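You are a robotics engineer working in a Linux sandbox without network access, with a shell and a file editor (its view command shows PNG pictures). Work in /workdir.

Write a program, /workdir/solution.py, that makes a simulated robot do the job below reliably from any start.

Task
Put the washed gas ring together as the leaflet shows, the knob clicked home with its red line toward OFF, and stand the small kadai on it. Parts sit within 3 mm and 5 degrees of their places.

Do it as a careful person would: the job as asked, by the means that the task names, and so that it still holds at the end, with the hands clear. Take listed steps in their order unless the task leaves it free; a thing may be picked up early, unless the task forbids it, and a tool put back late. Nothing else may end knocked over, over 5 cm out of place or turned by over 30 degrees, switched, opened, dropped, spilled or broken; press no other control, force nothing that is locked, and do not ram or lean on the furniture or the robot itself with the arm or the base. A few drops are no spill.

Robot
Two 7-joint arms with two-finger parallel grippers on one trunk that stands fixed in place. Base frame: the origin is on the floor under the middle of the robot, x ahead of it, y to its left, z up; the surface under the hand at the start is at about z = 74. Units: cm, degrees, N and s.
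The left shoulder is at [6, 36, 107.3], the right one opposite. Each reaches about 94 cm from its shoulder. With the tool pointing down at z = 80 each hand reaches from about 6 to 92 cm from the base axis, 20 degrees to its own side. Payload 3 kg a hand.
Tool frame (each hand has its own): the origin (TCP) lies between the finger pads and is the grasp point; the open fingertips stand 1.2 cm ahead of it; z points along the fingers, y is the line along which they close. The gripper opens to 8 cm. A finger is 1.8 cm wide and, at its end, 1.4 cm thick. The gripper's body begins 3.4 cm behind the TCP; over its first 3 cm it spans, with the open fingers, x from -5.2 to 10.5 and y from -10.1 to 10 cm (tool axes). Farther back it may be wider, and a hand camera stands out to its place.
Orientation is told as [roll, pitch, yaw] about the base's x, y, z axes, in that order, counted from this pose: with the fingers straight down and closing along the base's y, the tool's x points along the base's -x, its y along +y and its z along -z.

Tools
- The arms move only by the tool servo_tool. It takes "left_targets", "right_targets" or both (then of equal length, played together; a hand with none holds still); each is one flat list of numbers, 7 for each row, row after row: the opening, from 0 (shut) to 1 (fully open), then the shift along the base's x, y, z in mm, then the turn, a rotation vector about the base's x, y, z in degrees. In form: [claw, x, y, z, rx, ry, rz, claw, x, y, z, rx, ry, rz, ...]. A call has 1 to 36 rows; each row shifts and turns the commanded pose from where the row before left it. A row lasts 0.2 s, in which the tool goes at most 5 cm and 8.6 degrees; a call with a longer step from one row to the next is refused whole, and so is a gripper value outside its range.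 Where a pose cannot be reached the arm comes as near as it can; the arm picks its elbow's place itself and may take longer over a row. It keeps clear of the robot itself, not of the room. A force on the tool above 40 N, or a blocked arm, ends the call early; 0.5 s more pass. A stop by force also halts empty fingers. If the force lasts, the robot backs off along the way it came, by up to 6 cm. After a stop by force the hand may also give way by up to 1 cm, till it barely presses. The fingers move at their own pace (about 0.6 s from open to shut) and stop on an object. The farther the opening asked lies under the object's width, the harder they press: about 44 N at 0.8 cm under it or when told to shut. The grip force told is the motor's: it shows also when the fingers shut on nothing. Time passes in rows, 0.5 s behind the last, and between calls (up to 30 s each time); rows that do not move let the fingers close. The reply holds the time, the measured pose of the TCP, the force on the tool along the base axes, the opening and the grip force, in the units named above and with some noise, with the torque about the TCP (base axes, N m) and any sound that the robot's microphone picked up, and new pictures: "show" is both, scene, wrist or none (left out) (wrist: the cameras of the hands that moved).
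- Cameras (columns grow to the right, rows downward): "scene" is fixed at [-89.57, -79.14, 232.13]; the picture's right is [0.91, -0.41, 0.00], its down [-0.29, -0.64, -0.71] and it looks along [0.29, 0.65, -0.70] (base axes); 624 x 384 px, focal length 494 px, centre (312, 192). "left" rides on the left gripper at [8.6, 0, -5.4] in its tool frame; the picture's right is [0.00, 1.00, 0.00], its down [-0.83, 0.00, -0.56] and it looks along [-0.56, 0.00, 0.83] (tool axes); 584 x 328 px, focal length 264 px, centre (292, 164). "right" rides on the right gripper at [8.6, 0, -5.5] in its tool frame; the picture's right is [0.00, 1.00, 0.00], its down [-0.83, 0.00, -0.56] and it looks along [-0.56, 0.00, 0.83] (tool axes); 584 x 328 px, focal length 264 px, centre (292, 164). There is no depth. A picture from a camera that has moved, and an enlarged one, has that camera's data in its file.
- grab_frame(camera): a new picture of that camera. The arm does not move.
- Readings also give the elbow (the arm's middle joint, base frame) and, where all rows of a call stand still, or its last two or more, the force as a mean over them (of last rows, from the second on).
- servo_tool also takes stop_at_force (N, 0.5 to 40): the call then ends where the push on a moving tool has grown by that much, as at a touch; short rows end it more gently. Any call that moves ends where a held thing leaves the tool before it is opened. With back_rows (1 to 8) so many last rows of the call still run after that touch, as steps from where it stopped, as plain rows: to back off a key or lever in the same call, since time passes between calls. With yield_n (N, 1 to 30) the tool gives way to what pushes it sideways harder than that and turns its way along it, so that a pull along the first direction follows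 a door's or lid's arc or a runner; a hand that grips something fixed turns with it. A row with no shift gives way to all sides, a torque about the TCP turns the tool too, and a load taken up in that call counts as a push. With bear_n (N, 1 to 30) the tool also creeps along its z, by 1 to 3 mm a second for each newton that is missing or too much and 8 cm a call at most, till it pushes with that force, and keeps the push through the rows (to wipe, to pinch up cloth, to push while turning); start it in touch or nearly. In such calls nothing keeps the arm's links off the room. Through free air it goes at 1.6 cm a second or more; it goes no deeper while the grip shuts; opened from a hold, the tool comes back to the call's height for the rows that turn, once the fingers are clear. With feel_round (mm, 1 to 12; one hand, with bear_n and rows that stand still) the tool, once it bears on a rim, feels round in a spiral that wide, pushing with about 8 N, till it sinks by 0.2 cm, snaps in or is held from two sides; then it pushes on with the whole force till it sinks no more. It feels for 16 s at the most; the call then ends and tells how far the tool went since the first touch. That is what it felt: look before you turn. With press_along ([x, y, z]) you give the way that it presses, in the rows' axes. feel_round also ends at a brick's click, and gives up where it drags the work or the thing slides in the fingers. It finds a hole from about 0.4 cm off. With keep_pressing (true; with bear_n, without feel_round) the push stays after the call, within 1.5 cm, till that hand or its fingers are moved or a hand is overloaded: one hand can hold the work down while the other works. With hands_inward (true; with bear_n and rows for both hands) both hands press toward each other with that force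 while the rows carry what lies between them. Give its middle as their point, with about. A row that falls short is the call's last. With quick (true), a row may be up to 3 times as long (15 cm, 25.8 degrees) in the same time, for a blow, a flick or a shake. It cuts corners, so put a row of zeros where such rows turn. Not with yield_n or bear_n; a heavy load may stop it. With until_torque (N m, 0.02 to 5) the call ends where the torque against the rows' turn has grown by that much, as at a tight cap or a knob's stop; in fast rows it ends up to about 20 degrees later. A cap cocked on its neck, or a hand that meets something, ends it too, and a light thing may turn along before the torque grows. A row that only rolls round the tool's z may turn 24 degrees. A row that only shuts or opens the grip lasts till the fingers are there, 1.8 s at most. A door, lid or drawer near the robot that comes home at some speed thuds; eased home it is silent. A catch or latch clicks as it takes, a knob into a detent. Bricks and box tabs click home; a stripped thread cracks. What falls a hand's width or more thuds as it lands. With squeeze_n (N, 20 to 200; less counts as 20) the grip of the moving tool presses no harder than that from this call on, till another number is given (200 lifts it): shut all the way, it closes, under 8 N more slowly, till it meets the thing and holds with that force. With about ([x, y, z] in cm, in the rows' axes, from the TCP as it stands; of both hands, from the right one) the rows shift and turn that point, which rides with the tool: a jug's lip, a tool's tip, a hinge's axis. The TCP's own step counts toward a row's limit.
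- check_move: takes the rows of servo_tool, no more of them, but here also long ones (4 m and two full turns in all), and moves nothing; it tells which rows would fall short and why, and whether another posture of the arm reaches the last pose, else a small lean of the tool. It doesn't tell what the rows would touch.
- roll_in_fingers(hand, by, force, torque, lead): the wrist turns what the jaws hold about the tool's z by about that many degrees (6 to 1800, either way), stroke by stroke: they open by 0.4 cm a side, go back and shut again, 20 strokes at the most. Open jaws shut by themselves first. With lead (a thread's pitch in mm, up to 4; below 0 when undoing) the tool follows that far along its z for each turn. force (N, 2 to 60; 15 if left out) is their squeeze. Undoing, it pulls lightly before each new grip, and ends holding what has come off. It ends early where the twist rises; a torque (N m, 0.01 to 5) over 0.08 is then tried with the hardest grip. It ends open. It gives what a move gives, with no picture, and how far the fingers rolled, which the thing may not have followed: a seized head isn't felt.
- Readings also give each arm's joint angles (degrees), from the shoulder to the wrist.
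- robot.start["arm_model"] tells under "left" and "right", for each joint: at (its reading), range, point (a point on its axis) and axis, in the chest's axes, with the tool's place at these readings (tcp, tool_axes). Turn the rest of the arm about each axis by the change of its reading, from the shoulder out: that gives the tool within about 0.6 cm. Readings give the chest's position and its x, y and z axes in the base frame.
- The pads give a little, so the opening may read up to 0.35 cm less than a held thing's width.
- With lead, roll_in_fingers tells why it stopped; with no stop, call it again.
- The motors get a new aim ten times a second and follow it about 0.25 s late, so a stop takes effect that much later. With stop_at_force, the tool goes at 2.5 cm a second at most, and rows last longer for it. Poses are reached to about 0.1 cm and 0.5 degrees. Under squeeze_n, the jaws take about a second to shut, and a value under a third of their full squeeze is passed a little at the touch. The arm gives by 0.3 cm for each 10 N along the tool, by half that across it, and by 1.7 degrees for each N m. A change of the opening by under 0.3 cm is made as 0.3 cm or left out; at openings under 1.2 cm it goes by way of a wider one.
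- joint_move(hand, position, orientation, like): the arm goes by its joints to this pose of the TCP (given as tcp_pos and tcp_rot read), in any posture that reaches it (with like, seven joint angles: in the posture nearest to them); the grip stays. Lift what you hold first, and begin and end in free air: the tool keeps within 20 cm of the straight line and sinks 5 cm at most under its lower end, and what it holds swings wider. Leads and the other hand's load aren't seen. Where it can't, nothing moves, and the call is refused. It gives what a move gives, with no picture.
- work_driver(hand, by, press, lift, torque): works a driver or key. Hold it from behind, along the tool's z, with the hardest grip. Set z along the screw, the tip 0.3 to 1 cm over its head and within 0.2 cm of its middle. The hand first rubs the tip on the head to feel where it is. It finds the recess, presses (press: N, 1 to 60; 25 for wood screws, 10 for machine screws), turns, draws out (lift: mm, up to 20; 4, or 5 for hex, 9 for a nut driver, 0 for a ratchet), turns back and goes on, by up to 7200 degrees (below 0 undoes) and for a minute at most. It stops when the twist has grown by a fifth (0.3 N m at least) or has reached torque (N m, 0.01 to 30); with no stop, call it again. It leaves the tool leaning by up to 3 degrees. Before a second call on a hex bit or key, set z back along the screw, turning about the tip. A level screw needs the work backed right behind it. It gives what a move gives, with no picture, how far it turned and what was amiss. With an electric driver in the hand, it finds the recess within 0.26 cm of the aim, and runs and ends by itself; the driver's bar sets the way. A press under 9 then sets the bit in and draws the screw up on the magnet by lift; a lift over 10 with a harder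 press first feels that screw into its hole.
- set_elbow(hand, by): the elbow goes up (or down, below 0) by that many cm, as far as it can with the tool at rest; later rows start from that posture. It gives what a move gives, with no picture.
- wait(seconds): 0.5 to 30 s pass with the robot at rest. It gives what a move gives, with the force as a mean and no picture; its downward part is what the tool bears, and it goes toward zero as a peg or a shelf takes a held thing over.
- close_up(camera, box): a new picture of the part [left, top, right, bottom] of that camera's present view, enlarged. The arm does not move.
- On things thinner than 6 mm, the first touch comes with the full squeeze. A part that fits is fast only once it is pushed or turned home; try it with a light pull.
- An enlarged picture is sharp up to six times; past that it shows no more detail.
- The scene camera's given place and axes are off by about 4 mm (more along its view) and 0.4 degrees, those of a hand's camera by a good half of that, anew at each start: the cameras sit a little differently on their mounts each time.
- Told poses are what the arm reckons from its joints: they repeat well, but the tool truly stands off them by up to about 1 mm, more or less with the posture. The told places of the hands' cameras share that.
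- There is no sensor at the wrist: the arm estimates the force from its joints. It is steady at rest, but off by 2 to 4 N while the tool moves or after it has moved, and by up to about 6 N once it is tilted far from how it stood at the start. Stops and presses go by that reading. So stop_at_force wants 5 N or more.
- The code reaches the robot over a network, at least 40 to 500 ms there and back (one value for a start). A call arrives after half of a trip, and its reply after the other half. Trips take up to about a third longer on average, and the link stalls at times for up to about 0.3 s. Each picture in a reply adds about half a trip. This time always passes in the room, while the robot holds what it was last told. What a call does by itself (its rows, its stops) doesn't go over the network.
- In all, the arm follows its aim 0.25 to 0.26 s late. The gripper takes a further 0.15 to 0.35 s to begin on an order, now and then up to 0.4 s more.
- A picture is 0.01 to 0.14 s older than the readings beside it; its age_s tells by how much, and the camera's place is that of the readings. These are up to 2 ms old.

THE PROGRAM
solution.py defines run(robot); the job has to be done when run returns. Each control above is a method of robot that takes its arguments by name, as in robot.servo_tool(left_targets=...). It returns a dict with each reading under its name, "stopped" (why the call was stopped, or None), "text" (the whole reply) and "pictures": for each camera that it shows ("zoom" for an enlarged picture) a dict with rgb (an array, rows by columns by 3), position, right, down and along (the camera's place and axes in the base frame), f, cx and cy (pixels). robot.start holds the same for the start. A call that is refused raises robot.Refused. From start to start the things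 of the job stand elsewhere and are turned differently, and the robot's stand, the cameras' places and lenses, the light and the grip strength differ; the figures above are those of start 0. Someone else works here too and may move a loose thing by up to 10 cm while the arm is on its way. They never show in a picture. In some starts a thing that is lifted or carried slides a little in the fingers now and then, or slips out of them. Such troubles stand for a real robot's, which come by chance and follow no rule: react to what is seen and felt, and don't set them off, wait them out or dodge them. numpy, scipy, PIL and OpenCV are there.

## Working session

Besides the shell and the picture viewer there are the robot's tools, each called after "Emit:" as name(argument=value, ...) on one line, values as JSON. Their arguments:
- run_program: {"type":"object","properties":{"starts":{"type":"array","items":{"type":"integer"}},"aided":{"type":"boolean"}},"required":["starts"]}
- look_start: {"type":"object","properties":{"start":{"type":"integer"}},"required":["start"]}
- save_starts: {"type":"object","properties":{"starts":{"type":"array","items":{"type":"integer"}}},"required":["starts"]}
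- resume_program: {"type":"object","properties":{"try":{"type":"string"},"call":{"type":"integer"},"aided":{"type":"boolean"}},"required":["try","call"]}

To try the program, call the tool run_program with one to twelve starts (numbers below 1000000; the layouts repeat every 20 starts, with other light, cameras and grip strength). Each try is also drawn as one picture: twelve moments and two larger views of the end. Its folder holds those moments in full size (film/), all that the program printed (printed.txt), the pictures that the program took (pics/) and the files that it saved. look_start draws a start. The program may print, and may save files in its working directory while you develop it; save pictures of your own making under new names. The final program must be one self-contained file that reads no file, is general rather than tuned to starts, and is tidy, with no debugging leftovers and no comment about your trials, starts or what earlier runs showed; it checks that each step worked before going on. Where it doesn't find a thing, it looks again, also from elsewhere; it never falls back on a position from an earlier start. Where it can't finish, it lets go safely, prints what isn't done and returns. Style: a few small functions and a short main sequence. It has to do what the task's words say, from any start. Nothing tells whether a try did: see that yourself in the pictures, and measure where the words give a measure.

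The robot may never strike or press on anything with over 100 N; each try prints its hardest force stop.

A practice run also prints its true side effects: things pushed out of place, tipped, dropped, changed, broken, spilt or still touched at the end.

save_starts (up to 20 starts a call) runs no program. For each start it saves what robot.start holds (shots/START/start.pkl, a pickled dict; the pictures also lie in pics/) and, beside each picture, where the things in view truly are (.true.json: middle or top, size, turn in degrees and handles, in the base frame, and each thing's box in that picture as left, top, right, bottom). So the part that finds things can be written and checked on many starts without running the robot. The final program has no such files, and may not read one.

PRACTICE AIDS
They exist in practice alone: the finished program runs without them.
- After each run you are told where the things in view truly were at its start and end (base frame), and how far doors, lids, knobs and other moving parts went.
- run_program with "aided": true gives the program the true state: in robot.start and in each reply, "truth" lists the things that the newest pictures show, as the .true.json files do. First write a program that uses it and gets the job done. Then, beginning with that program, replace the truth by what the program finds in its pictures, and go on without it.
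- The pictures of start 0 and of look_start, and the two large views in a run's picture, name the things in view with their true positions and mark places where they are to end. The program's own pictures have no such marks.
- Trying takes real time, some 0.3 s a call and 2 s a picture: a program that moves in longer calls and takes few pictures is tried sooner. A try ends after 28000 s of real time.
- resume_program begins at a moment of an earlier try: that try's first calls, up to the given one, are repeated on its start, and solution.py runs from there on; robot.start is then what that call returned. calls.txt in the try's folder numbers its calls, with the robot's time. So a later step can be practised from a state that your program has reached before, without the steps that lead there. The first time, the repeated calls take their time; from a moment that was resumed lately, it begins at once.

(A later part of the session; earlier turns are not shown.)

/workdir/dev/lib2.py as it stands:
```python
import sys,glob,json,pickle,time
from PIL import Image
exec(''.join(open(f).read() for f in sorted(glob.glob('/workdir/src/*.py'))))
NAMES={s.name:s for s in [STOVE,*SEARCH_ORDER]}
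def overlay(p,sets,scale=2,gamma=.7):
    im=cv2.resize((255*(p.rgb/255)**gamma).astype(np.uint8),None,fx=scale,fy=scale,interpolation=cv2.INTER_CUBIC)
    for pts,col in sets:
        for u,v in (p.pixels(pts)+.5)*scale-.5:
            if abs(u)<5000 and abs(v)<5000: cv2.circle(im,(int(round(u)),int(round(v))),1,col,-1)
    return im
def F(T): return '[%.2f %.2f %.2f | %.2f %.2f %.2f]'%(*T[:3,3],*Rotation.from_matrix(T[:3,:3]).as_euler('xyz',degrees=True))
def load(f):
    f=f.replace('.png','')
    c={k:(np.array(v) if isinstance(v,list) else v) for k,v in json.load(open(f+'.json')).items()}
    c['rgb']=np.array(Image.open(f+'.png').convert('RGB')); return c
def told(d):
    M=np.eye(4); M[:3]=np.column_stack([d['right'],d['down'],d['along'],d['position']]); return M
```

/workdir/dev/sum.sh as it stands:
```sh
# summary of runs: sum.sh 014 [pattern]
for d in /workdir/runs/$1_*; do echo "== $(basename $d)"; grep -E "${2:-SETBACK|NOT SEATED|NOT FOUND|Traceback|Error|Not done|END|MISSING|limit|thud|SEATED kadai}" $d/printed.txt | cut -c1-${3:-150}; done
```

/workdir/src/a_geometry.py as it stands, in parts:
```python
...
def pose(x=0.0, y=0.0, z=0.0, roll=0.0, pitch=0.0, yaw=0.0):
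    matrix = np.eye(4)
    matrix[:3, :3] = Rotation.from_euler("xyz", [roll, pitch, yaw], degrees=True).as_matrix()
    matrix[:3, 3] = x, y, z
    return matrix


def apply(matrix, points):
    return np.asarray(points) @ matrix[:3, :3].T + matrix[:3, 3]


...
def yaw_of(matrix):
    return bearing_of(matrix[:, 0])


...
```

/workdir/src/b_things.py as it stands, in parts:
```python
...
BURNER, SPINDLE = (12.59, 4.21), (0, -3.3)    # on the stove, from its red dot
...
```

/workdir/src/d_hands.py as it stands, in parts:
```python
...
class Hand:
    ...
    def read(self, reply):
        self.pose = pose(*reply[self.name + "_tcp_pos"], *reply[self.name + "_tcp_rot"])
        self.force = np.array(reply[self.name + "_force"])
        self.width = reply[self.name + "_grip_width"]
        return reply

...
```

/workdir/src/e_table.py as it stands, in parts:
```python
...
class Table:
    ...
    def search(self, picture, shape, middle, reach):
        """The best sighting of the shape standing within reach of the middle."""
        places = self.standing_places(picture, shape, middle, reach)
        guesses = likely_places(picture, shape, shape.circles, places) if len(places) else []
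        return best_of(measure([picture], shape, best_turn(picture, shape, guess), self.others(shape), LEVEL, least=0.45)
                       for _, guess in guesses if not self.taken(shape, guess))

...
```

Emit:
run_program(starts=[20,23,29,28,34,35,37,38,39,41,42,44], aided=true)

```text
start 20: the program ran to its end; ended at 314 s after 256 calls; force stops 0; side effects: none; picture: runs/026_start20/film.png
truly, at the start (base frame, cm): single gas ring middle [50.4, 29.3, 78.2], turned -90.0 degrees; round drip tray middle [37.3, 65.9, 75.0], turned -90.0 degrees; grey burner base middle [41.3, 7.5, 75.5], turned -90.0 degrees; brass flame ring middle [34.3, 1.5, 75.0], turned -90.0 degrees; black burner top middle [41.4, -4.5, 75.1], turned -90.0 degrees; four prong pot rest middle [54.1, 57.2, 77.4], turned -90.0 degrees; small aluminium kadai middle [54.9, -1.3, 77.5], turned -90.0 degrees; black gas ring knob middle [30.5, -18.4, 75.2], turned -154.0 degrees; teal drying tray middle [46.9, -1.3, 74.6], turned -90.0 degrees; gas ring leaflet middle [77.7, 32.4, 87.3], turned -94.0 degrees; blue drying tray middle [46.5, 60.8, 74.6], turned -90.0 degrees
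truly, at the end (base frame, cm): single gas ring middle [50.4, 29.3, 78.2], turned -90.0 degrees; round drip tray middle [53.1, 29.2, 80.6], turned -91.0 degrees; four prong pot rest middle [53.0, 29.2, 83.0], turned -90.0 degrees; small aluminium kadai middle [53.1, 29.3, 89.1], turned -90.0 degrees; black gas ring knob middle [40.5, 21.8, 81.5], turned -90.0 degrees; blue drying tray middle [46.5, 60.8, 74.6], turned -90.0 degrees
 vis 0.28 [53.00 29.43 89.11 | -0.1 0.0 0.2]  err [0.   0.13 0.11] yaw -0.8 truetilt 0
 305.6 #251    open 2.8 w 2.79 F [-1.2 -0.7  0.1]
 309.5 #255    see l o055 kadai score 0.60 vis 0.84 [52.90 29.52 85.91 | 0.0 0.0 0.9]  err [-0.2   0.22 -0.09] yaw 0.9 truetilt 0
 309.5 #255 SEATED kadai [-0.07 0.06 0.01 | 0.0 0.0 0.9] TRUE [-0.09 -0.01  0.  ] yaw 0 tilt 0
 314.4 #256 END cpu 32

start 23: the program ran to its end; ended at 475 s after 316 calls; force stops 0; side effects: none; picture: runs/026_start23/film.png
truly, at the start (base frame, cm): single gas ring middle [53.4, 12.6, 78.2], turned -100.0 degrees; round drip tray middle [41.9, 51.2, 75.0], turned -88.0 degrees; grey burner base middle [44.9, -7.7, 75.5], turned -17.0 degrees; brass flame ring middle [38.8, -16.2, 75.0], turned 180.0 degrees; black burner top middle [46.1, -21.6, 75.1], turned -94.0 degrees; four prong pot rest middle [60.2, 51.1, 77.4], turned -95.0 degrees; small aluminium kadai middle [59.8, -19.5, 77.5], turned -94.0 degrees; black gas ring knob middle [46.8, -28.3, 75.6], turned -90.0 degrees; teal drying tray middle [51.8, -18.9, 74.6], turned -94.0 degrees; gas ring leaflet middle [82.7, 13.0, 87.3], turned -90.0 degrees; yellow napkin middle [71.1, -45.9, 74.6], its own corners [[63.7, -45.8, 74.1], [53.4, -55.4, 74.2], [72.1, -39.7, 74.2],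 [90.5, -39.3, 74.9]], 54% lying open
truly, at the end (base frame, cm): single gas ring middle [53.4, 12.6, 78.2], turned -100.0 degrees; round drip tray middle [56.1, 12.1, 80.6], turned -100.0 degrees; grey burner base middle [56.2, 12.1, 82.3], turned 5.0 degrees; brass flame ring middle [56.2, 12.1, 83.5], turned 173.0 degrees; black burner top middle [56.2, 12.1, 84.2], turned -105.0 degrees; four prong pot rest middle [56.2, 12.1, 83.0], turned -100.0 degrees; small aluminium kadai middle [56.3, 12.1, 89.1], turned -100.0 degrees; black gas ring knob middle [42.4, 6.8, 81.5], turned -101.0 degrees; blue drying tray middle [51.4, 46.2, 74.6], turned -88.0 degrees
 0.25 [56.28 12.13 89.25 | 0.1 0.1 -9.2]  err [-0.02  0.03  0.15] yaw 0.8 truetilt 0
 464.2 #311    open 2.8 w 2.78 F [-0.3  0.2  1.3]
 467.9 #315    see r o065 kadai score 0.61 vis 0.78 [56.22 12.03 86.01 | -0.0 0.0 -9.5]  err [-0.08 -0.07  0.01] yaw 0.5 truetilt 0
 467.9 #315 SEATED kadai [-0.03 -0.06 0.02 | -0.0 0.0 -0.5] TRUE [0.15 0.   0.  ] yaw 0 tilt 0
 475.1 #316 END cpu 71

start 29: the program ran to its end; ended at 432 s after 260 calls; force stops 0; side effects: none; picture: runs/026_start29/film.png
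truly, at the start (base frame, cm): single gas ring middle [57.3, 18.4, 78.2], turned -176.0 degrees; round drip tray middle [42.9, 58.6, 75.0], turned -97.0 degrees; grey burner base middle [46.5, -3.2, 75.5], turned -90.0 degrees; brass flame ring middle [38.5, -7.9, 75.0], turned -170.0 degrees; black burner top middle [46.5, -15.2, 75.1], turned -90.0 degrees; four prong pot rest middle [58.5, 47.9, 77.4], turned -97.0 degrees; small aluminium kadai middle [60.0, -12.0, 77.5], turned -90.0 degrees; black gas ring knob middle [37.0, -20.6, 75.6], turned -50.0 degrees; teal drying tray middle [52.0, -12.0, 74.6], turned -90.0 degrees; yellow napkin middle [71.1, -40.9, 74.6], its own corners [[63.7, -40.8, 74.1], [53.4, -50.4, 74.2], [72.1, -34.7, 74.2], [90.5, -34.3, 74.9]], 54% lying open; gas ring leaflet middle [81.2, 9.3, 87.3], turned -90.0 degrees
truly, at the end (base frame, cm): single gas ring middle [57.3, 18.4, 78.2], turned -176.0 degrees; round drip tray middle [57.5, 15.6, 80.6], turned -90.0 degrees; four prong pot rest middle [57.5, 15.6, 83.0], turned -86.0 degrees; small aluminium kadai middle [57.6, 15.5, 89.1], turned 6.0 degrees; black gas ring knob middle [49.1, 27.7, 81.5], turned -175.0 degrees; blue drying tray middle [51.4, 52.4, 74.6], turned -97.0 degrees
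0.26 [57.48 15.63 89.21 | -0.1 0.1 94.5]  err [-0.02  0.03  0.11] yaw -1.5 truetilt 0
 420.8 #255    open 2.8 w 2.78 F [-0.8 -0.5  0.2]
 425.2 #259    see l o055 kadai score 0.62 vis 0.81 [57.52 15.55 86.02 | 0.0 -0.0 94.9]  err [-0.08  0.05  0.02] yaw -1.1 truetilt 0
 425.2 #259 SEATED kadai [-0.05 0.05 0.06 | 0.0 -0.0 1.0] TRUE [0.12 0.09 0.  ] yaw 2 tilt 0
 432.3 #260 END cpu 45

start 28: the program ran to its end; ended at 467 s after 295 calls; force stops 0; side effects: none; picture: runs/026_start28/film.png
truly, at the start (base frame, cm): single gas ring middle [50.8, 14.0, 78.2], turned -83.0 degrees; round drip tray middle [36.0, 49.4, 75.0], turned -88.0 degrees; grey burner base middle [41.9, -7.3, 75.5], turned -87.0 degrees; brass flame ring middle [34.5, -12.2, 75.0], turned -97.0 degrees; black burner top middle [42.5, -19.2, 75.1], turned -87.0 degrees; four prong pot rest middle [53.1, 41.3, 77.4], turned -88.0 degrees; small aluminium kadai middle [55.8, -15.4, 77.5], turned -87.0 degrees; teal drying tray middle [47.8, -15.8, 74.6], turned -87.0 degrees; gas ring leaflet middle [78.0, 13.0, 87.3], turned -90.0 degrees; yellow napkin middle [66.1, -46.0, 74.6], its own corners [[58.6, -45.8, 74.1], [48.4, -55.4, 74.2], [67.1, -39.8, 74.2], [85.5, -39.3, 74.9]], 54% lying open; blue drying tray middle [45.4, 44.6, 74.6], turned -88.0 degrees
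truly, at the end (base frame, cm): single gas ring middle [50.8, 14.0, 78.2], turned -83.0 degrees; round drip tray middle [53.6, 14.3, 80.6], turned -81.0 degrees; grey burner base middle [53.5, 14.2, 82.3], turned -83.0 degrees; brass flame ring middle [53.6, 14.2, 83.5], turned -93.0 degrees; black burner top middle [53.6, 14.2, 84.2], turned -73.0 degrees; four prong pot rest middle [53.7, 14.2, 83.0], turned -83.0 degrees; small aluminium kadai middle [53.8, 14.2, 89.1], turned -87.0 degrees; blue drying tray middle [45.4, 44.6, 74.6], turned -88.0 degrees
27 [53.69 14.16 89.19 | -0.3 -0.0 5.9]  err [-0.01 -0.04  0.19] yaw 3.9 truetilt 0
 455.4 #290    open 2.8 w 2.77 F [ 1.4  0.6 -1.1]
 459.4 #294    see r o060 kadai score 0.58 vis 0.85 [53.72 14.14 86.05 | -0.0 0.0 4.7]  err [-0.08 -0.06  0.05] yaw 1.7 truetilt 0
 459.4 #294 SEATED kadai [0.00 -0.04 0.09 | -0.0 0.0 -1.8] TRUE [ 0.21 -0.18  0.  ] yaw -4 tilt 0
 467.2 #295 END cpu 58

start 34: the program ran to its end; ended at 372 s after 259 calls; force stops 0; side effects: none; picture: runs/026_start34/film.png
truly, at the start (base frame, cm): single gas ring middle [43.6, 8.5, 78.2], turned -88.0 degrees; round drip tray middle [37.4, 43.6, 75.0], turned -90.0 degrees; grey burner base middle [42.0, -11.9, 75.5], turned -88.0 degrees; brass flame ring middle [35.3, -18.2, 75.0], turned -88.0 degrees; black burner top middle [42.5, -23.9, 75.1], turned -88.0 degrees; four prong pot rest middle [54.2, 34.9, 77.4], turned -90.0 degrees; small aluminium kadai middle [55.9, -20.2, 77.5], turned -88.0 degrees; black gas ring knob middle [37.1, -39.3, 75.2], turned 36.0 degrees; teal drying tray middle [47.9, -20.5, 74.6], turned -88.0 degrees; yellow napkin middle [66.1, -51.0, 74.6], its own corners [[58.6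, -50.8, 74.1], [48.4, -60.4, 74.2], [67.1, -44.8, 74.2], [85.5, -44.3, 74.9]], 54% lying open; gas ring leaflet middle [77.9, 13.0, 87.3], turned -90.0 degrees; blue drying tray middle [46.6, 38.4, 74.6], turned -90.0 degrees
truly, at the end (base frame, cm): single gas ring middle [43.6, 8.5, 78.2], turned -88.0 degrees; round drip tray middle [46.4, 8.6, 80.6], turned -82.0 degrees; grey burner base middle [46.4, 8.6, 82.3], turned -84.0 degrees; brass flame ring middle [46.4, 8.7, 83.5], turned -85.0 degrees; black burner top middle [46.4, 8.7, 84.2], turned -87.0 degrees; four prong pot rest middle [46.4, 8.6, 83.0], turned -88.0 degrees; small aluminium kadai middle [46.4, 8.6, 89.1], turned -88.0 degrees; black gas ring knob middle [34.1, 0.6, 81.5], turned -88.0 degrees; blue drying tray middle [46.6, 38.4, 74.6], turned -90.0 degrees
yaw -0.2 truetilt 0
 359.8 #253    feel off [-0.03  0.02  0.15] F [ 0.5 -0.7  0. ]
 361.2 #254    open 2.8 w 2.78 F [-0.5 -0.9  1. ]
 365.1 #258    see r o054 kadai score 0.58 vis 0.82 [46.37 8.54 86.14 | -0.0 0.0 1.8]  err [-0.03 -0.06  0.14] yaw -0.2 truetilt 0
 365.1 #258 SEATED kadai [-0.10 -0.07 0.20 | -0.0 0.0 -0.1] TRUE [ 0.01 -0.01  0.  ] yaw 0 tilt 0
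 372.2 #259 END cpu 44

start 35: the program ran to its end; ended at 475 s after 268 calls; force stops 0; side effects: none; picture: runs/026_start35/film.png
truly, at the start (base frame, cm): single gas ring middle [60.1, 24.1, 78.2], turned -91.0 degrees; round drip tray middle [53.8, 62.5, 75.0], turned -91.0 degrees; grey burner base middle [52.3, 3.8, 75.5], turned -144.0 degrees; brass flame ring middle [49.5, -4.2, 75.0], turned -90.0 degrees; black burner top middle [56.5, -10.2, 75.1], turned -90.0 degrees; four prong pot rest middle [70.3, 53.3, 77.4], turned -91.0 degrees; small aluminium kadai middle [70.0, -7.0, 77.5], turned -90.0 degrees; black gas ring knob middle [54.8, -24.4, 75.2], turned -60.0 degrees; teal drying tray middle [62.0, -7.0, 74.6], turned -90.0 degrees; yellow napkin middle [81.1, -35.9, 74.6], its own corners [[73.7, -35.8, 74.1], [63.4, -45.4, 74.2], [82.1, -29.7, 74.2], [100.5, -29.3, 74.9]], 54% lying open
truly, at the end (base frame, cm): single gas ring middle [60.1, 24.1, 78.2], turned -91.0 degrees; round drip tray middle [62.9, 24.1, 80.6], turned -96.0 degrees; grey burner base middle [62.9, 24.1, 82.3], turned -147.0 degrees; brass flame ring middle [62.8, 24.1, 83.5], turned -91.0 degrees; four prong pot rest middle [62.8, 24.1, 83.0], turned -91.0 degrees; small aluminium kadai middle [62.9, 24.2, 89.1], turned -90.0 degrees; black gas ring knob middle [50.2, 16.8, 81.5], turned -91.0 degrees
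 0.74 vis 0.28 [62.92 24.15 89.13 | 0.3 -0.0 -0.4]  err [0.02 0.05 0.23] yaw -0.4 truetilt 1
 463.3 #263    open 2.8 w 2.78 F [0.3 0.6 1.1]
 467.9 #267    see l o055 kadai score 0.58 vis 0.81 [62.84 24.14 86.14 | 0.0 0.0 0.0]  err [-0.06 -0.06  0.14] yaw 0.0 truetilt 0
 467.9 #267 SEATED kadai [-0.01 0.04 0.18 | 0.0 0.0 0.5] TRUE [0.01 0.14 0.  ] yaw 1 tilt 0
 474.9 #268 END cpu 47

start 37: the program ran to its end; ended at 440 s after 263 calls; force stops 0; side effects: none; picture: runs/026_start37/film.png
truly, at the start (base frame, cm): single gas ring middle [47.0, 12.0, 78.2], turned -84.0 degrees; grey burner base middle [41.2, -8.5, 75.5], turned -89.0 degrees; black burner top middle [34.2, -15.4, 75.1], turned 4.0 degrees; four prong pot rest middle [54.0, 39.1, 77.4], turned -86.0 degrees; small aluminium kadai middle [54.8, -17.0, 77.5], turned -89.0 degrees; black gas ring knob middle [44.1, -33.0, 75.2], turned -38.0 degrees; gas ring leaflet middle [78.3, 14.7, 87.3], turned -86.0 degrees; teal drying tray middle [46.8, -17.1, 74.6], turned -89.0 degrees; yellow napkin middle [66.1, -45.9, 74.6], its own corners [[58.7, -45.8, 74.1], [48.4, -55.4, 74.2], [67.1, -39.7, 74.2], [85.5, -39.3, 74.9]], 54% lying open; blue drying tray middle [46.2, 42.2, 74.6], turned -86.0 degrees
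truly, at the end (base frame, cm): single gas ring middle [47.0, 12.0, 78.2], turned -84.0 degrees; round drip tray middle [49.8, 12.3, 80.6], turned -80.0 degrees; grey burner base middle [49.9, 12.3, 82.3], turned -80.0 degrees; brass flame ring middle [49.8, 12.2, 83.5], turned 82.0 degrees; black burner top middle [49.8, 12.3, 84.2], turned 14.0 degrees; four prong pot rest middle [49.9, 12.3, 83.0], turned -84.0 degrees; small aluminium kadai middle [49.8, 12.2, 89.1], turned -84.0 degrees; black gas ring knob middle [38.1, 3.5, 81.5], turned -84.0 degrees; blue drying tray middle [46.2, 42.2, 74.6], turned -86.0 degrees
3] yaw -0.4 truetilt 0
 425.5 #257    feel off [-0.08 -0.03  0.14] F [ 0.5 -0.9  0.3]
 427.2 #258    open 2.8 w 2.79 F [ 0.3 -1.8  0. ]
 431.8 #262    see r o057 kadai score 0.54 vis 0.79 [49.77 12.18 86.04 | 0.0 0.0 6.7]  err [-0.03 -0.02  0.04] yaw 0.7 truetilt 0
 431.8 #262 SEATED kadai [-0.09 -0.05 0.12 | 0.0 0.0 0.9] TRUE [ 0.02 -0.1   0.  ] yaw 0 tilt 0
 440.2 #263 END cpu 36

start 38: the program ran to its end; ended at 573 s after 318 calls; force stops 0; side effects: none; picture: runs/026_start38/film.png
truly, at the start (base frame, cm): single gas ring middle [48.9, 27.0, 78.2], turned -90.0 degrees; round drip tray middle [37.5, 66.0, 75.0], turned -91.0 degrees; grey burner base middle [35.0, 8.9, 75.5], turned -31.0 degrees; brass flame ring middle [34.5, 0.8, 75.0], turned -90.0 degrees; black burner top middle [41.5, -5.2, 75.1], turned -90.0 degrees; four prong pot rest middle [54.1, 56.8, 77.4], turned -91.0 degrees; small aluminium kadai middle [55.0, -2.0, 77.5], turned -90.0 degrees; black gas ring knob middle [45.0, -19.4, 75.2], turned 137.0 degrees; teal drying tray middle [47.0, -2.0, 74.6], turned -90.0 degrees;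 gas ring leaflet middle [77.2, 27.9, 87.3], turned -88.0 degrees; blue drying tray middle [46.6, 60.6, 74.6], turned -91.0 degrees
truly, at the end (base frame, cm): single gas ring middle [48.9, 27.0, 78.2], turned -90.0 degrees; round drip tray middle [51.7, 27.1, 80.6], turned -89.0 degrees; grey burner base middle [51.7, 27.1, 82.3], turned -30.0 degrees; brass flame ring middle [51.7, 27.2, 83.5], turned -89.0 degrees; black burner top middle [51.7, 27.2, 84.2], turned -95.0 degrees; four prong pot rest middle [51.8, 27.3, 83.0], turned -89.0 degrees; small aluminium kadai middle [51.7, 27.4, 89.1], turned -87.0 degrees; black gas ring knob middle [39.1, 19.5, 81.5], turned -89.0 degrees; blue drying tray middle [46.6, 60.6, 74.6], turned -91.0 degrees
is 0.27 [51.70 27.28 89.16 | -0.4 -0.1 0.9]  err [ 0.   -0.02  0.06] yaw -1.1 truetilt 1
 562.4 #313    open 2.8 w 2.78 F [ 0.6  0.4 -0.1]
 567.0 #317    see l o066 kadai score 0.60 vis 0.84 [51.65 27.45 85.98 | 0.0 0.0 3.3]  err [-0.05  0.05 -0.02] yaw 0.3 truetilt 0
 567.0 #317 SEATED kadai [-0.08 0.09 -0.01 | 0.0 0.0 2.4] TRUE [0.01 0.39 0.  ] yaw 3 tilt 0
 573.2 #318 END cpu 59

start 39: the program ran to its end; ended at 328 s after 242 calls; force stops 0; side effects: none; picture: runs/026_start39/film.png
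truly, at the start (base frame, cm): single gas ring middle [53.5, 23.3, 78.2], turned -86.0 degrees; grey burner base middle [40.9, 3.1, 75.5], turned 80.0 degrees; brass flame ring middle [39.5, -4.2, 75.0], turned -90.0 degrees; black burner top middle [46.5, -10.2, 75.1], turned -90.0 degrees; four prong pot rest middle [58.5, 49.3, 77.4], turned -93.0 degrees; small aluminium kadai middle [59.6, -2.8, 77.5], turned -90.0 degrees; gas ring leaflet middle [82.9, 26.0, 87.3], turned -86.0 degrees; blue drying tray middle [51.1, 53.3, 74.6], turned -93.0 degrees; teal drying tray middle [52.0, -7.0, 74.6], turned -90.0 degrees
truly, at the end (base frame, cm): single gas ring middle [53.5, 23.4, 78.2], turned -86.0 degrees; round drip tray middle [56.3, 23.5, 80.6], turned -91.0 degrees; four prong pot rest middle [56.3, 23.5, 83.0], turned -86.0 degrees; small aluminium kadai middle [56.4, 23.6, 89.1], turned -85.0 degrees; black gas ring knob middle [44.3, 15.1, 81.5], turned -88.0 degrees; blue drying tray middle [51.1, 53.3, 74.6], turned -93.0 degrees
s 0.23 [56.35 23.53 89.09 | -0.1 0.1 4.3]  err [-0.05 -0.07  0.19] yaw -0.7 truetilt 1
 318.4 #237    open 2.8 w 2.77 F [-0.5 -0.5 -0.5]
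 322.4 #241    see l o051 kadai score 0.58 vis 0.82 [56.38 23.66 86.03 | 0.0 0.0 5.0]  err [-0.02  0.06  0.03] yaw -0.0 truetilt 0
 322.4 #241 SEATED kadai [0.01 0.08 0.09 | 0.0 0.0 0.7] TRUE [ 0.12 -0.01  0.  ] yaw 1 tilt 0
 327.7 #242 END cpu 33

start 41: the program ran to its end; ended at 367 s after 243 calls; force stops 0; side effects: none; picture: runs/026_start41/film.png
truly, at the start (base frame, cm): single gas ring middle [52.9, 17.3, 78.2], turned 92.0 degrees; round drip tray middle [35.8, 53.9, 75.0], turned -91.0 degrees; grey burner base middle [40.6, -2.6, 75.5], turned 111.0 degrees; brass flame ring middle [34.9, -10.8, 75.0], turned -88.0 degrees; black burner top middle [42.1, -16.5, 75.1], turned -88.0 degrees; four prong pot rest middle [52.5, 44.9, 77.4], turned -91.0 degrees; small aluminium kadai middle [55.9, -9.5, 77.5], turned -90.0 degrees; black gas ring knob middle [37.2, -25.1, 75.6], turned -12.0 degrees; teal drying tray middle [47.5, -13.1, 74.6], turned -88.0 degrees; gas ring leaflet middle [78.0, 18.0, 87.3], turned -90.0 degrees; yellow napkin middle [66.1, -40.9, 74.6], its own corners [[58.7, -40.8, 74.1], [48.4, -50.4, 74.2], [67.1, -34.7, 74.2], [85.5, -34.3, 74.9]], 54% lying open; blue drying tray middle [44.9, 48.6, 74.6], turned -91.0 degrees
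truly, at the end (base frame, cm): single gas ring middle [52.9, 17.3, 78.2], turned 92.0 degrees; round drip tray middle [50.0, 17.2, 80.6], turned -82.0 degrees; four prong pot rest middle [50.0, 17.3, 83.0], turned -88.0 degrees; small aluminium kadai middle [50.1, 17.3, 89.1], turned -84.0 degrees; blue drying tray middle [44.9, 48.6, 74.6], turned -91.0 degrees
1 vis 0.28 [50.11 17.32 89.17 | -0.1 -0.1 1.8]  err [0.01 0.02 0.17] yaw -4.2 truetilt 0
 356.4 #238    open 2.8 w 2.78 F [0.8 0.6 2.5]
 360.8 #242    see l o053 kadai score 0.57 vis 0.87 [50.08 17.37 86.02 | 0.0 0.0 4.7]  err [-0.02  0.07  0.02] yaw -1.3 truetilt 0
 360.8 #242 SEATED kadai [-0.03 0.06 0.07 | 0.0 0.0 2.9] TRUE [ 0.01 -0.11  0.  ] yaw 4 tilt 0
 366.8 #243 END cpu 34

start 42: the program ran to its end; ended at 460 s after 303 calls; force stops 0; side effects: none; picture: runs/026_start42/film.png
truly, at the start (base frame, cm): single gas ring middle [66.6, 18.1, 78.2], turned -80.0 degrees; round drip tray middle [54.3, 56.8, 75.0], turned -90.0 degrees; grey burner base middle [56.5, -3.2, 75.5], turned -90.0 degrees; brass flame ring middle [48.6, -10.6, 75.0], turned 6.0 degrees; black burner top middle [56.5, -15.2, 75.1], turned -90.0 degrees; four prong pot rest middle [71.1, 47.9, 77.4], turned -90.0 degrees; small aluminium kadai middle [70.0, -12.0, 77.5], turned -90.0 degrees; black gas ring knob middle [62.4, -28.8, 75.2], turned -171.0 degrees; teal drying tray middle [62.0, -12.0, 74.6], turned -90.0 degrees; yellow napkin middle [81.1, -40.9, 74.6], its own corners [[73.7, -40.8, 74.1], [63.4, -50.4, 74.2], [82.1, -34.7, 74.2], [100.5, -34.3, 74.9]], 54% lying open
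truly, at the end (base frame, cm): single gas ring middle [66.6, 18.1, 78.2], turned -80.0 degrees; round drip tray middle [69.4, 18.6, 80.6], turned -80.0 degrees; four prong pot rest middle [69.4, 18.6, 83.0], turned -80.0 degrees; small aluminium kadai middle [69.4, 18.5, 89.1], turned -80.0 degrees; black gas ring knob middle [58.3, 8.9, 81.5], turned -79.0 degrees
3 [69.43 18.59 89.09 | 0.1 0.1 10.4]  err [ 0.03 -0.01  0.09] yaw -0.6 truetilt 0
 449.9 #298    open 2.8 w 2.77 F [ 0.9 -0.5  0.9]
 453.7 #302    see l o062 kadai score 0.64 vis 0.80 [69.38 18.51 86.05 | 0.0 -0.0 9.7]  err [-0.02  0.01  0.05] yaw -0.3 truetilt 0
 453.7 #302 SEATED kadai [-0.03 -0.05 0.06 | 0.0 -0.0 -0.6] TRUE [ 0.04 -0.1   0.  ] yaw 0 tilt 0
 460.2 #303 END cpu 63

start 44: the program ran to its end; ended at 414 s after 245 calls; force stops 0; side effects: none; picture: runs/026_start44/film.png
truly, at the start (base frame, cm): single gas ring middle [46.1, 12.5, 78.2], turned -82.0 degrees; grey burner base middle [42.1, -12.9, 75.5], turned 88.0 degrees; brass flame ring middle [34.4, -8.6, 75.0], turned -83.0 degrees; black burner top middle [41.5, -20.2, 75.1], turned -90.0 degrees; four prong pot rest middle [55.1, 39.2, 77.4], turned -92.0 degrees; small aluminium kadai middle [55.0, -17.0, 77.5], turned -90.0 degrees; black gas ring knob middle [33.1, -34.5, 75.2], turned 98.0 degrees; gas ring leaflet middle [78.3, 11.8, 87.3], turned -89.0 degrees; teal drying tray middle [47.0, -17.0, 74.6], turned -90.0 degrees; yellow napkin middle [66.1, -46.0, 74.6], its own corners [[58.6, -45.8, 74.1], [48.4, -55.4, 74.2], [67.1, -39.8, 74.2], [85.5, -39.3, 74.9]], 54% lying open; blue drying tray middle [47.7, 43.2, 74.6], turned -92.0 degrees
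truly, at the end (base frame, cm): single gas ring middle [46.1, 12.5, 78.2], turned -82.0 degrees; round drip tray middle [48.9, 12.8, 80.6], turned -86.0 degrees; four prong pot rest middle [48.9, 12.8, 83.0], turned -82.0 degrees; small aluminium kadai middle [48.9, 12.9, 89.1], turned -82.0 degrees; black gas ring knob middle [37.4, 3.8, 81.5], turned -83.0 degrees; blue drying tray middle [47.7, 43.2, 74.6], turned -92.0 degrees
] yaw -0.4 truetilt 0
 400.7 #239    feel off [ 0.02 -0.04  0.16] F [-1.2 -2.   1.8]
 403.1 #240    open 2.8 w 2.79 F [-0.8 -0.6  0.3]
 407.3 #244    see l o051 kadai score 0.59 vis 0.81 [48.89 12.83 86.06 | 0.0 0.0 7.9]  err [-0.01 -0.07  0.06] yaw -0.1 truetilt 0
 407.3 #244 SEATED kadai [-0.09 -0.02 0.13 | 0.0 0.0 0.2] TRUE [ 0.04 -0.    0.  ] yaw 0 tilt 0
 413.7 #245 END cpu 34
```

```bash
cd /workdir; sh dev/sum.sh 026 "SETBACK|NOT SEATED|NOT FOUND|Traceback|Not done|MISSING|EXAMINE|UPRIGHT|lean [1-9][05] " 150; cat > dev/acc.py <<'E'
import sys,glob,re,numpy as np,collections
R=collections.defaultdict(list)
for r in sys.argv[1:]:
  for f in sorted(glob.glob(f'/workdir/runs/{r}_*/printed.txt')):
    for l in open(f):
        m=re.search(r'#\d+ SEATED ([a-z ]+) \[.*TRUE \[(.*?)\] yaw (\S+)',l)
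        if m:
            e=np.array(m[2].split(),float); R[m[1]].append((np.hypot(*e[:2]),abs(float(m[3])),f.split('/')[-2]))
for n,v in R.items():
    print(n,len(v),'rms %.2f'%np.sqrt(np.mean([x[0]**2 for x in v])),'worst',[(round(float(a),2),c) for a,b,c in sorted(v)[-3:]],'yaw',[(b,c) for a,b,c in sorted(v,key=lambda x:x[1])[-3:] if b>1])
E
python3 dev/acc.py 025 026
```

```text
== 026_start20
== 026_start23
 214.9 #162 grip knob right [46.53 -28.73 76.31 | 0.0 -15.0 69.9] seat [42.50 6.86 80.27 | 0.0 0.0 80.2] lean 15 z 1.91 clear 0.9
 229.0 #171 SETBACK the fingers did not close on the knob [46.71, -28.55, 76.25]
 271.9 #191 EXAMINE knob ['o038'] score 0.00 (array([66.3,  8.6, 75.2]), 'tilt 111') true [46.8, -28.4, 75.6] tilt 0 age 0
 289.0 #201 EXAMINE knob ['o040'] score 0.21 (array([66.5,  3.6, 78. ]), 'tilt 68') true [46.8, -28.4, 75.6] tilt 0 age 0
 310.9 #213 EXAMINE knob ['o043'] score 0.58 (array([ 46.8, -28.5,  74.5]), 'tilt 1') true [46.8, -28.4, 75.6] tilt 0 age 0
 310.9 #214 grip knob right [46.67 -28.72 76.17 | -0.2 -13.7 67.7] seat [42.28 6.63 80.30 | 0.0 0.0 80.0] lean 15 z 1.91 clear 0.9
 374.9 #266 SETBACK the part has slipped out of the fingers [51.11, -17.88, 82.74]
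 421.5 #286 EXAMINE kadai ['o056'] score 0.55 (array([ 59.5, -19. ,  78.8]), 'tilt 1') true [59.5, -18.9, 77.5] tilt 0 age 0
== 026_start28
 164.5 #114 SETBACK the part has slipped out of the fingers [42.41, -19.18, 87.32]
 205.5 #134 EXAMINE burner top ['o025'] score 0.72 (array([ 41.8, -16.9,  75.2]), 'tilt 1') true [41.8, -16.9, 75.1] tilt 0 age 0
 229.7 #143    NOT FOUND burner top 0.01 o029
 229.7 #143 SETBACK the burner top has been moved [41.78, -16.94, 79.53]
 275.2 #163 EXAMINE burner top ['o030'] score 0.72 (array([ 36.5, -19.3,  75.2]), 'tilt 0') true [36.5, -19.3, 75.1] tilt 0 age 0
== 026_start29
  86.5 #50 SETBACK the part has slipped out of the fingers [46.61, -3.26, 81.05]
 133.6 #70 EXAMINE burner base ['o011'] score 0.56 (array([46.5, -3.2, 75.4]), 'tilt 0') true [46.5, -3.2, 75.5] tilt 0 age 0
== 026_start34
  26.9 #14    NOT FOUND drip tray 0.11 o002
  26.9 #14 SETBACK the drip tray has been moved [37.41, 43.55, 79.49]
  71.1 #34 EXAMINE drip tray ['o003'] score 0.64 (array([37.7, 37.4, 75. ]), 'tilt 2') true [37.8, 37.4, 75.0] tilt 0 age 0
== 026_start35
 184.6 #111 SETBACK the part has slipped out of the fingers [56.5, -10.19, 81.16]
 235.1 #131 EXAMINE burner top ['o025'] score 0.70 (array([ 56.5, -10. ,  75.3]), 'tilt 0') true [56.5, -10.1, 75.1] tilt 0 age 0
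== 026_start37
 134.7 #72 grip flame ring left [33.83 -7.17 76.09 | -0.0 30.0 -50.0] seat [49.80 12.28 82.77 | -0.0 0.0 6.2] lean 30 z 1.69 clear 0.2
 181.3 #101 NOT SEATED flame ring [-0.03 -0.00 0.00 | -2.1 4.8 -0.0] TRUE [ 0.13 -0.01  0.  ] yaw 0 tilt 0
== 026_start38
  31.7 #15 SETBACK the drip tray has been moved [37.58, 65.98, 79.51]
  82.0 #35 EXAMINE drip tray ['o003'] score 0.66 (array([36.7, 63.1, 74.8]), 'tilt 2') true [36.8, 63.1, 75.0] tilt 0 age 0
 276.8 #155 NOT SEATED burner top [-0.02 -0.01 0.02 | 1.3 4.9 -0.0] TRUE [0.01 0.09 0.  ] yaw 0 tilt 0
 386.9 #224 SETBACK the knob is not seen in the hand [44.96, -19.35, 77.75]
 442.2 #246 EXAMINE knob ['o050'] score 0.62 (array([ 45.1, -19.4,  74.2]), 'tilt 0') true [45.0, -19.4, 75.2] tilt 0 age 0
== 026_start39
== 026_start41
 253.1 #163    NOT FOUND knob 0.03 o036
== 026_start42
  78.5 #52 SETBACK the part has slipped out of the fingers [65.95, 12.62, 89.53]
 125.1 #72 EXAMINE burner base ['o011'] score 0.56 (array([61.9,  7.1, 81. ]), 'tilt 0') true [61.9, 7.1, 81.1] tilt 0 age 0
 260.6 #174 SETBACK the part has slipped out of the fingers [66.6, 52.46, 92.07]
 304.6 #194 EXAMINE pot rest ['o038'] score 0.60 (array([67.1, 51.5, 74.7]), 'tilt 0') true [67.1, 51.5, 77.4] tilt 0 age 0
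== 026_start44
drip tray 20 rms 0.10 worst [(0.14, '026_start20'), (0.15, '025_start31'), (0.22, '026_start41')] yaw []
burner base 20 rms 0.09 worst [(0.13, '025_start23'), (0.14, '026_start38'), (0.17, '026_start28')] yaw []
flame ring 20 rms 0.11 worst [(0.15, '026_start28'), (0.17, '025_start33'), (0.19, '026_start38')] yaw []
burner top 20 rms 0.13 worst [(0.19, '025_start31'), (0.2, '025_start30'), (0.23, '025_start33')] yaw []
pot rest 20 rms 0.15 worst [(0.21, '025_start32'), (0.24, '025_start31'), (0.31, '026_start38')] yaw []
knob 20 rms 0.09 worst [(0.12, '026_start42'), (0.15, '026_start39'), (0.15, '026_start41')] yaw [(2.0, '026_start39')]
kadai 20 rms 0.18 worst [(0.28, '026_start28'), (0.35, '025_start23'), (0.39, '026_start38')] yaw [(4.0, '025_start29'), (4.0, '026_start28'), (4.0, '026_start41')]
```

```bash
cd /workdir && grep -B7 -A1 "did not close" runs/026_start23/printed.txt | head -12 | cut -c1-170; echo; grep -B6 -A1 "not seen in the hand" runs/026_start38/printed.txt | head -9| cut -c1-170; echo; grep -E "stove score|pot rest score|kadai score|SEATED (pot|kad)" runs/026_start38/printed.txt | cut -c1-160; echo;  grep -E "stove score|pot rest score|kadai score|SEATED (pot|kad)" runs/026_start28/printed.txt | cut -c1-160; grep "kadai score" runs/026_start41/printed.txt | cut -c1-160
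```

```text
 204.9 #155    open 2.8 w 2.78 F [-0.2  0.3  0.2]
 208.2 #159    see l o035 pot rest score 0.56 vis 0.50 [56.24 12.04 79.86 | -0.0 -0.0 35.0]  err [ 0.04 -0.06 -0.14] yaw -0.0 truetilt 0
 208.2 #159 SEATED pot rest [-0.01 -0.10 -0.10 | -0.0 -0.0 -0.3] TRUE [ 0.03 -0.05  0.  ] yaw -0 tilt 0
 214.9 #162 grip knob right [46.53 -28.73 76.31 | 0.0 -15.0 69.9] seat [42.50 6.86 80.27 | 0.0 0.0 80.2] lean 15 z 1.91 clear 0.9
 220.6 #166    see r o036 knob score 0.55 vis 0.73 [46.80 -28.34 74.38 | -0.0 0.0 90.5]  err [-0.   -0.04 -0.02] yaw 0.5 truetilt 0
 223.6 #169    see r o037 knob score 0.53 vis 0.73 [46.79 -28.34 74.39 | -0.0 -0.0 91.0]  err [-0.01 -0.04 -0.01] yaw 1.0 truetilt 0
 229.0 #171    open 0 w 3.38 F [-0.8 -1.3  1.6]
 229.0 #171 SETBACK the fingers did not close on the knob [46.71, -28.55, 76.25]
the fingers did not close on the knob
 230.2 #172    open 4.38 w 4.37 F [-0.8 -1.4  1.6]

 363.9 #212    see l o047 pot rest score 0.56 vis 0.57 [51.77 27.31 79.78 | 0.0 -0.0 45.8]  err [-0.03  0.01 -0.22] yaw -0.2 truetilt 0
 363.9 #212 SEATED pot rest [0.04 -0.09 -0.16 | 0.0 -0.0 -0.2] TRUE [0.28 0.13 0.  ] yaw 1 tilt 0
 363.9 #213 grip knob left [44.96 -19.45 75.95 | -0.0 0.0 -110.1] seat [39.22 19.61 80.25 | 0.0 0.0 91.0] lean 0 z 1.95 clear 1.1
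 372.8 #217    see l o048 knob score 0.58 vis 0.72 [44.99 -19.34 73.90 | 0.0 -0.0 -43.5]  err [-0.01  0.06 -0.1 ] yaw -0.5 truetilt 0
 377.1 #220    see l o049 knob score 0.56 vis 0.73 [44.95 -19.33 73.92 | 0.0 -0.0 -43.3]  err [-0.05  0.07 -0.08] yaw -0.3 truetilt 0
 384.6 #222    open 0 w 2.75 F [ 0.   0.8 -0.4]
 386.9 #224 SETBACK the knob is not seen in the hand [44.96, -19.35, 77.75]
the knob is not seen in the hand
 393.2 #226    feel off [-0.02 -0.04 -0.03] F [ 0.1  0.6 -0.5]

 115.1 #54    see l o010 stove score 0.55 vis 0.68 [39.07 22.86 79.98 | -0.0 0.0 0.1]  err [-0.03  0.06 -0.02] yaw 0.1 truetilt 0
 163.3 #84    see l o017 stove score 0.65 vis 0.74 [39.14 22.88 79.97 | -0.0 0.0 0.2]  err [ 0.04  0.08 -0.03] yaw 0.2 truetilt 0
 211.5 #114    see l o024 stove score 0.55 vis 0.75 [39.15 22.88 79.97 | -0.0 0.0 0.4]  err [ 0.05  0.08 -0.03] yaw 0.4 truetilt 0
 259.8 #144    see l o031 stove score 0.60 vis 0.64 [39.11 22.97 79.96 | -0.0 0.0 0.1]  err [ 0.01  0.17 -0.04] yaw 0.1 truetilt 0
 301.2 #172    see l o038 stove score 0.59 vis 0.75 [39.11 22.87 79.95 | -0.0 0.0 0.5]  err [ 0.01  0.07 -0.05] yaw 0.5 truetilt 0
 324.3 #187    see l o041 pot rest score 0.58 vis 0.84 [54.06 56.92 74.04 | 2.6 -0.1 43.8]  err [-0.04  0.12 -0.36] yaw -0.2 truetilt 0
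 328.8 #190    see l o042 pot rest score 0.57 vis 0.66 [54.18 56.71 73.98 | -0.0 0.0 43.4]  err [ 0.08 -0.09 -0.42] yaw -0.6 truetilt 0
 338.5 #195    see l o043 pot rest score 0.65 vis 0.53 [54.13 56.84 76.30 | -0.1 -0.1 43.8]  err [ 0.03  0.04 -0.1 ] yaw -0.2 truetilt 0
 346.6 #200    see l o044 pot rest score 0.69 vis 0.53 [51.74 27.18 87.89 | -0.0 0.2 45.5]  err [ 0.04 -0.02 -0.11] yaw 0.5 truetilt 0
 346.6 #201    see l o045 stove score 0.44 vis 0.64 [39.16 22.91 79.95 | -0.0 0.0 1.0]  err [ 0.06  0.11 -0.05] yaw 1.0 truetilt 0
 350.5 #204    see l o046 pot rest score 0.61 vis 0.53 [51.62 27.41 83.14 | 0.3 -0.1 46.0]  err [ 0.02  0.01 -0.16] yaw 0.0 truetilt 0
 363.9 #212    see l o047 pot rest score 0.56 vis 0.57 [51.77 27.31 79.78 | 0.0 -0.0 45.8]  err [-0.03  0.01 -0.22] yaw -0.2 truetilt 0
 363.9 #212 SEATED pot rest [0.04 -0.09 -0.16 | 0.0 -0.0 -0.2] TRUE [0.28 0.13 0.  ] yaw 1 tilt 0
 488.6 #267    see l o057 stove score 0.51 vis 0.25 [39.03 22.81 79.99 | -0.0 0.0 0.7]  err [-0.07  0.01 -0.01] yaw 0.7 truetilt 0
 523.2 #292    see l o060 kadai score 0.57 vis 0.85 [54.93 -1.98 74.39 | 0.0 0.0 -0.1]  err [-0.07  0.02 -0.01] yaw -0.1 truetilt 0
 530.9 #295    see l o061 kadai score 0.64 vis 0.52 [54.93 -1.96 74.38 | 0.0 -0.0 -1.3]  err [-0.07  0.04 -0.02] yaw -1.3 truetilt 0
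 540.8 #300    see l o062 kadai score 0.77 vis 0.26 [55.08 -2.02 76.40 | 0.7 -0.2 -1.0]  err [-0.02  0.08  0.1 ] yaw 0.0 truetilt 1
 548.7 #305    see l o063 kadai score 0.74 vis 0.26 [53.90 23.44 91.74 | 0.2 0.2 0.7]  err [-0.1   0.04  0.04] yaw -1.3 truetilt 0
 548.7 #306    see l o064 stove score 0.58 vis 0.22 [39.22 22.93 79.99 | -0.0 0.0 1.0]  err [ 0.12  0.13 -0.01] yaw 1.0 truetilt 0
 552.7 #309    see l o065 kadai score 0.77 vis 0.27 [51.70 27.28 89.16 | -0.4 -0.1 0.9]  err [ 0.   -0.02  0.06] yaw -1.1 truetilt 1
 567.0 #317    see l o066 kadai score 0.60 vis 0.84 [51.65 27.45 85.98 | 0.0 0.0 3.3]  err [-0.05  0.05 -0.02] yaw 0.3 truetilt 0
 567.0 #317 SEATED kadai [-0.08 0.09 -0.01 | 0.0 0.0 2.4] TRUE [0.01 0.39 0.  ] yaw 3 tilt 0

  44.2 #26    see l o005 stove score 0.63 vis 0.68 [41.55 8.66 79.98 | -0.0 0.0 6.4]  err [-0.03  0.02 -0.02] yaw -0.6 truetilt 0
  83.0 #56    see l o012 stove score 0.67 vis 0.72 [41.57 8.60 79.97 | -0.0 0.0 6.7]  err [-0.01 -0.03 -0.03] yaw -0.3 truetilt 0
 122.2 #86    see l o019 stove score 0.55 vis 0.71 [41.57 8.61 79.97 | -0.0 0.0 6.5]  err [-0.02 -0.03 -0.03] yaw -0.5 truetilt 0
 315.7 #184    see l o037 stove score 0.61 vis 0.75 [41.57 8.61 79.98 | 0.0 0.0 6.6]  err [-0.01 -0.02 -0.02] yaw -0.4 truetilt 0
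 333.3 #199    see l o040 pot rest score 0.63 vis 0.82 [53.14 41.24 74.32 | -0.0 -0.0 -42.7]  err [ 0.04 -0.06 -0.08] yaw 0.3 truetilt 0
 336.8 #202    see l o041 pot rest score 0.66 vis 0.66 [53.13 41.23 74.36 | 0.0 -0.0 -42.7]  err [ 0.03 -0.07 -0.04] yaw 0.3 truetilt 0
 344.5 #207    see l o042 pot rest score 0.64 vis 0.54 [53.16 41.28 76.38 | -0.2 -0.4 -42.8]  err [ 0.06 -0.02 -0.02] yaw 0.2 truetilt 0
 351.1 #212    see l o043 pot rest score 0.62 vis 0.54 [53.64 14.08 88.00 | -0.2 0.2 -39.0]  err [ 0.04 -0.02 -0.  ] yaw 0.0 truetilt 0
 351.1 #213    see l o044 stove score 0.49 vis 0.64 [41.58 8.58 79.98 | 0.0 0.0 6.5]  err [-0.   -0.05 -0.02] yaw -0.5 truetilt 0
 353.8 #216    see l o045 pot rest score 0.61 vis 0.54 [53.66 14.28 83.17 | 0.1 -0.1 -38.4]  err [ 0.06 -0.02 -0.03] yaw -0.4 truetilt 0
 365.0 #224    see l o046 pot rest score 0.62 vis 0.50 [53.72 14.13 79.90 | -0.0 -0.0 -38.2]  err [ 0.02 -0.07 -0.1 ] yaw -0.2 truetilt 0
 365.0 #224 SEATED pot rest [0.12 0.01 -0.08 | -0.0 -0.0 0.3] TRUE [-0.04 -0.2   0.  ] yaw -0 tilt 0
 397.3 #245    see r o051 stove score 0.52 vis 0.41 [41.55 8.59 79.97 | -0.0 0.0 6.0]  err [-0.03 -0.04 -0.03] yaw -1.0 truetilt 0
 422.5 #269    see r o054 kadai score 0.58 vis 0.82 [55.74 -15.47 74.39 | -0.0 0.0 2.8]  err [-0.06 -0.07 -0.01] yaw -0.2 truetilt 0
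 429.4 #272    see r o055 kadai score 0.65 vis 0.48 [55.74 -15.44 74.39 | -0.0 -0.0 6.4]  err [-0.06 -0.04 -0.01] yaw 3.4 truetilt 0
 437.5 #277    see r o056 kadai score 0.70 vis 0.26 [56.03 -15.16 76.41 | -0.6 0.0 5.7]  err [-0.07 -0.06  0.21] yaw -0.3 truetilt 1
 444.8 #282    see r o057 kadai score 0.72 vis 0.27 [54.16 18.48 91.71 | 0.2 -0.1 6.4]  err [-0.04 -0.02  0.11] yaw 4.4 truetilt 0
 444.8 #283    see r o058 stove score 0.56 vis 0.25 [41.68 8.56 79.96 | -0.0 0.0 6.5]  err [ 0.09 -0.07 -0.04] yaw -0.5 truetilt 0
 447.5 #286    see r o059 kadai score 0.73 vis 0.27 [53.69 14.16 89.19 | -0.3 -0.0 5.9]  err [-0.01 -0.04  0.19] yaw 3.9 truetilt 0
 459.4 #294    see r o060 kadai score 0.58 vis 0.85 [53.72 14.14 86.05 | -0.0 0.0 4.7]  err [-0.08 -0.06  0.05] yaw 1.7 truetilt 0
 459.4 #294 SEATED kadai [0.00 -0.04 0.09 | -0.0 0.0 -1.8] TRUE [ 0.21 -0.18  0.  ] yaw -4 tilt 0
 313.5 #209    see l o045 kadai score 0.54 vis 1.00 [55.84 -9.48 74.44 | 0.0 0.0 -19.4]  err [-0.06  0.02  0.04] yaw -19.4 truetilt 0
 317.6 #213    see l o046 kadai score 0.62 vis 0.83 [55.81 -9.41 74.41 | 0.0 0.0 0.6]  err [-0.09  0.09  0.01] yaw 0.6 truetilt 0
 321.5 #217    see l o047 kadai score 0.61 vis 0.84 [55.89 -9.50 74.45 | 0.0 0.0 0.1]  err [-0.01 -0.    0.05] yaw 0.1 truetilt 0
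 328.7 #220    see l o048 kadai score 0.67 vis 0.56 [55.89 -9.47 74.39 | 0.0 -0.0 -3.3]  err [-0.01  0.03 -0.01] yaw -3.3 truetilt 0
 337.8 #225    see l o049 kadai score 0.77 vis 0.28 [56.10 -9.88 76.41 | 1.0 0.2 -4.2]  err [0.   0.02 0.31] yaw -1.2 truetilt 1
 344.7 #230    see l o050 kadai score 0.73 vis 0.29 [51.06 13.19 91.83 | 0.3 -0.2 2.0]  err [0.06 0.09 0.13] yaw -4.0 truetilt 0
 348.0 #234    see l o052 kadai score 0.71 vis 0.28 [50.11 17.32 89.17 | -0.1 -0.1 1.8]  err [0.01 0.02 0.17] yaw -4.2 truetilt 0
 360.8 #242    see l o053 kadai score 0.57 vis 0.87 [50.08 17.37 86.02 | 0.0 0.0 4.7]  err [-0.02  0.07  0.02] yaw -1.3 truetilt 0
```

```bash
cd /workdir && cat > dev/dec.py <<'E'
exec(open('/workdir/dev/lib2.py').read())
import re
np.set_printoptions(precision=2,suppress=True,linewidth=200)
Bu=np.array([*BURNER,0]); 
for part in ('pot rest','kadai'):
  rows=[]
  for d in sorted(glob.glob('/workdir/runs/026_*')):
    L=pickle.load(open(d+'/log.pkl','rb'))
    st=[e for e in L if e['name']=='stove']; n={'pot rest':4,'kadai':6}[part]
    T=st[0]['truth'][0]; tb=apply(T,Bu)
    errs=[apply(e['result'],Bu)-tb for e in st]
    cur=[i for i,e in enumerate(st) if len(e['fitted'])==n][-1]
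    early=np.mean([errs[i] for i,e in enumerate(st) if len(e['fitted'])<4],0)
    inh=[e for e in L if e['name']==part and e['kind']=='find_in_hand'][-1]
    fin=[e for e in L if e['name']==part and e['caller']=='find_again'][-1]
    R=pose(yaw=-yaw_of(inh['hand']))[:2,:2]
    ih=inh['result'][:3,3]-inh['truth'][0][:3,3]; final=fin['truth'][0][:3,3]-tb
    rest=final-(errs[cur]-ih); see=fin['result'][:3,3]-fin['truth'][0][:3,3]
    rows.append(np.r_[R@early[:2],R@errs[cur][:2],R@ih[:2],R@rest[:2],R@final[:2],R@see[:2]])
    print(d[-7:],inh['side'][0],st[0]['side'][0],rows[-1].reshape(-1,2).round(2).tolist(),'%.0f'%Rotation.from_matrix(inh['hand'][:3,:3]).as_euler('xyz',degrees=True)[0])
  rows=np.array(rows); print(part,'early, local, inhand, release, final, seen\nmean',rows.mean(0),'\nrms ',np.sqrt((rows**2).mean(0)))
E
python3 dev/dec.py
```

```text
Traceback (most recent call last):
  File "/workdir/dev/dec.py", line 15, in <module>
    fin=[e for e in L if e['name']==part and e['caller']=='find_again'][-1]
        ~~~~~~~~~~~~~~~~~~~~~~~~~~~~~~~~~~~~~~~~~~~~~~~~~~~~~~~~~~~~~~~^^^^
IndexError: list index out of range
```

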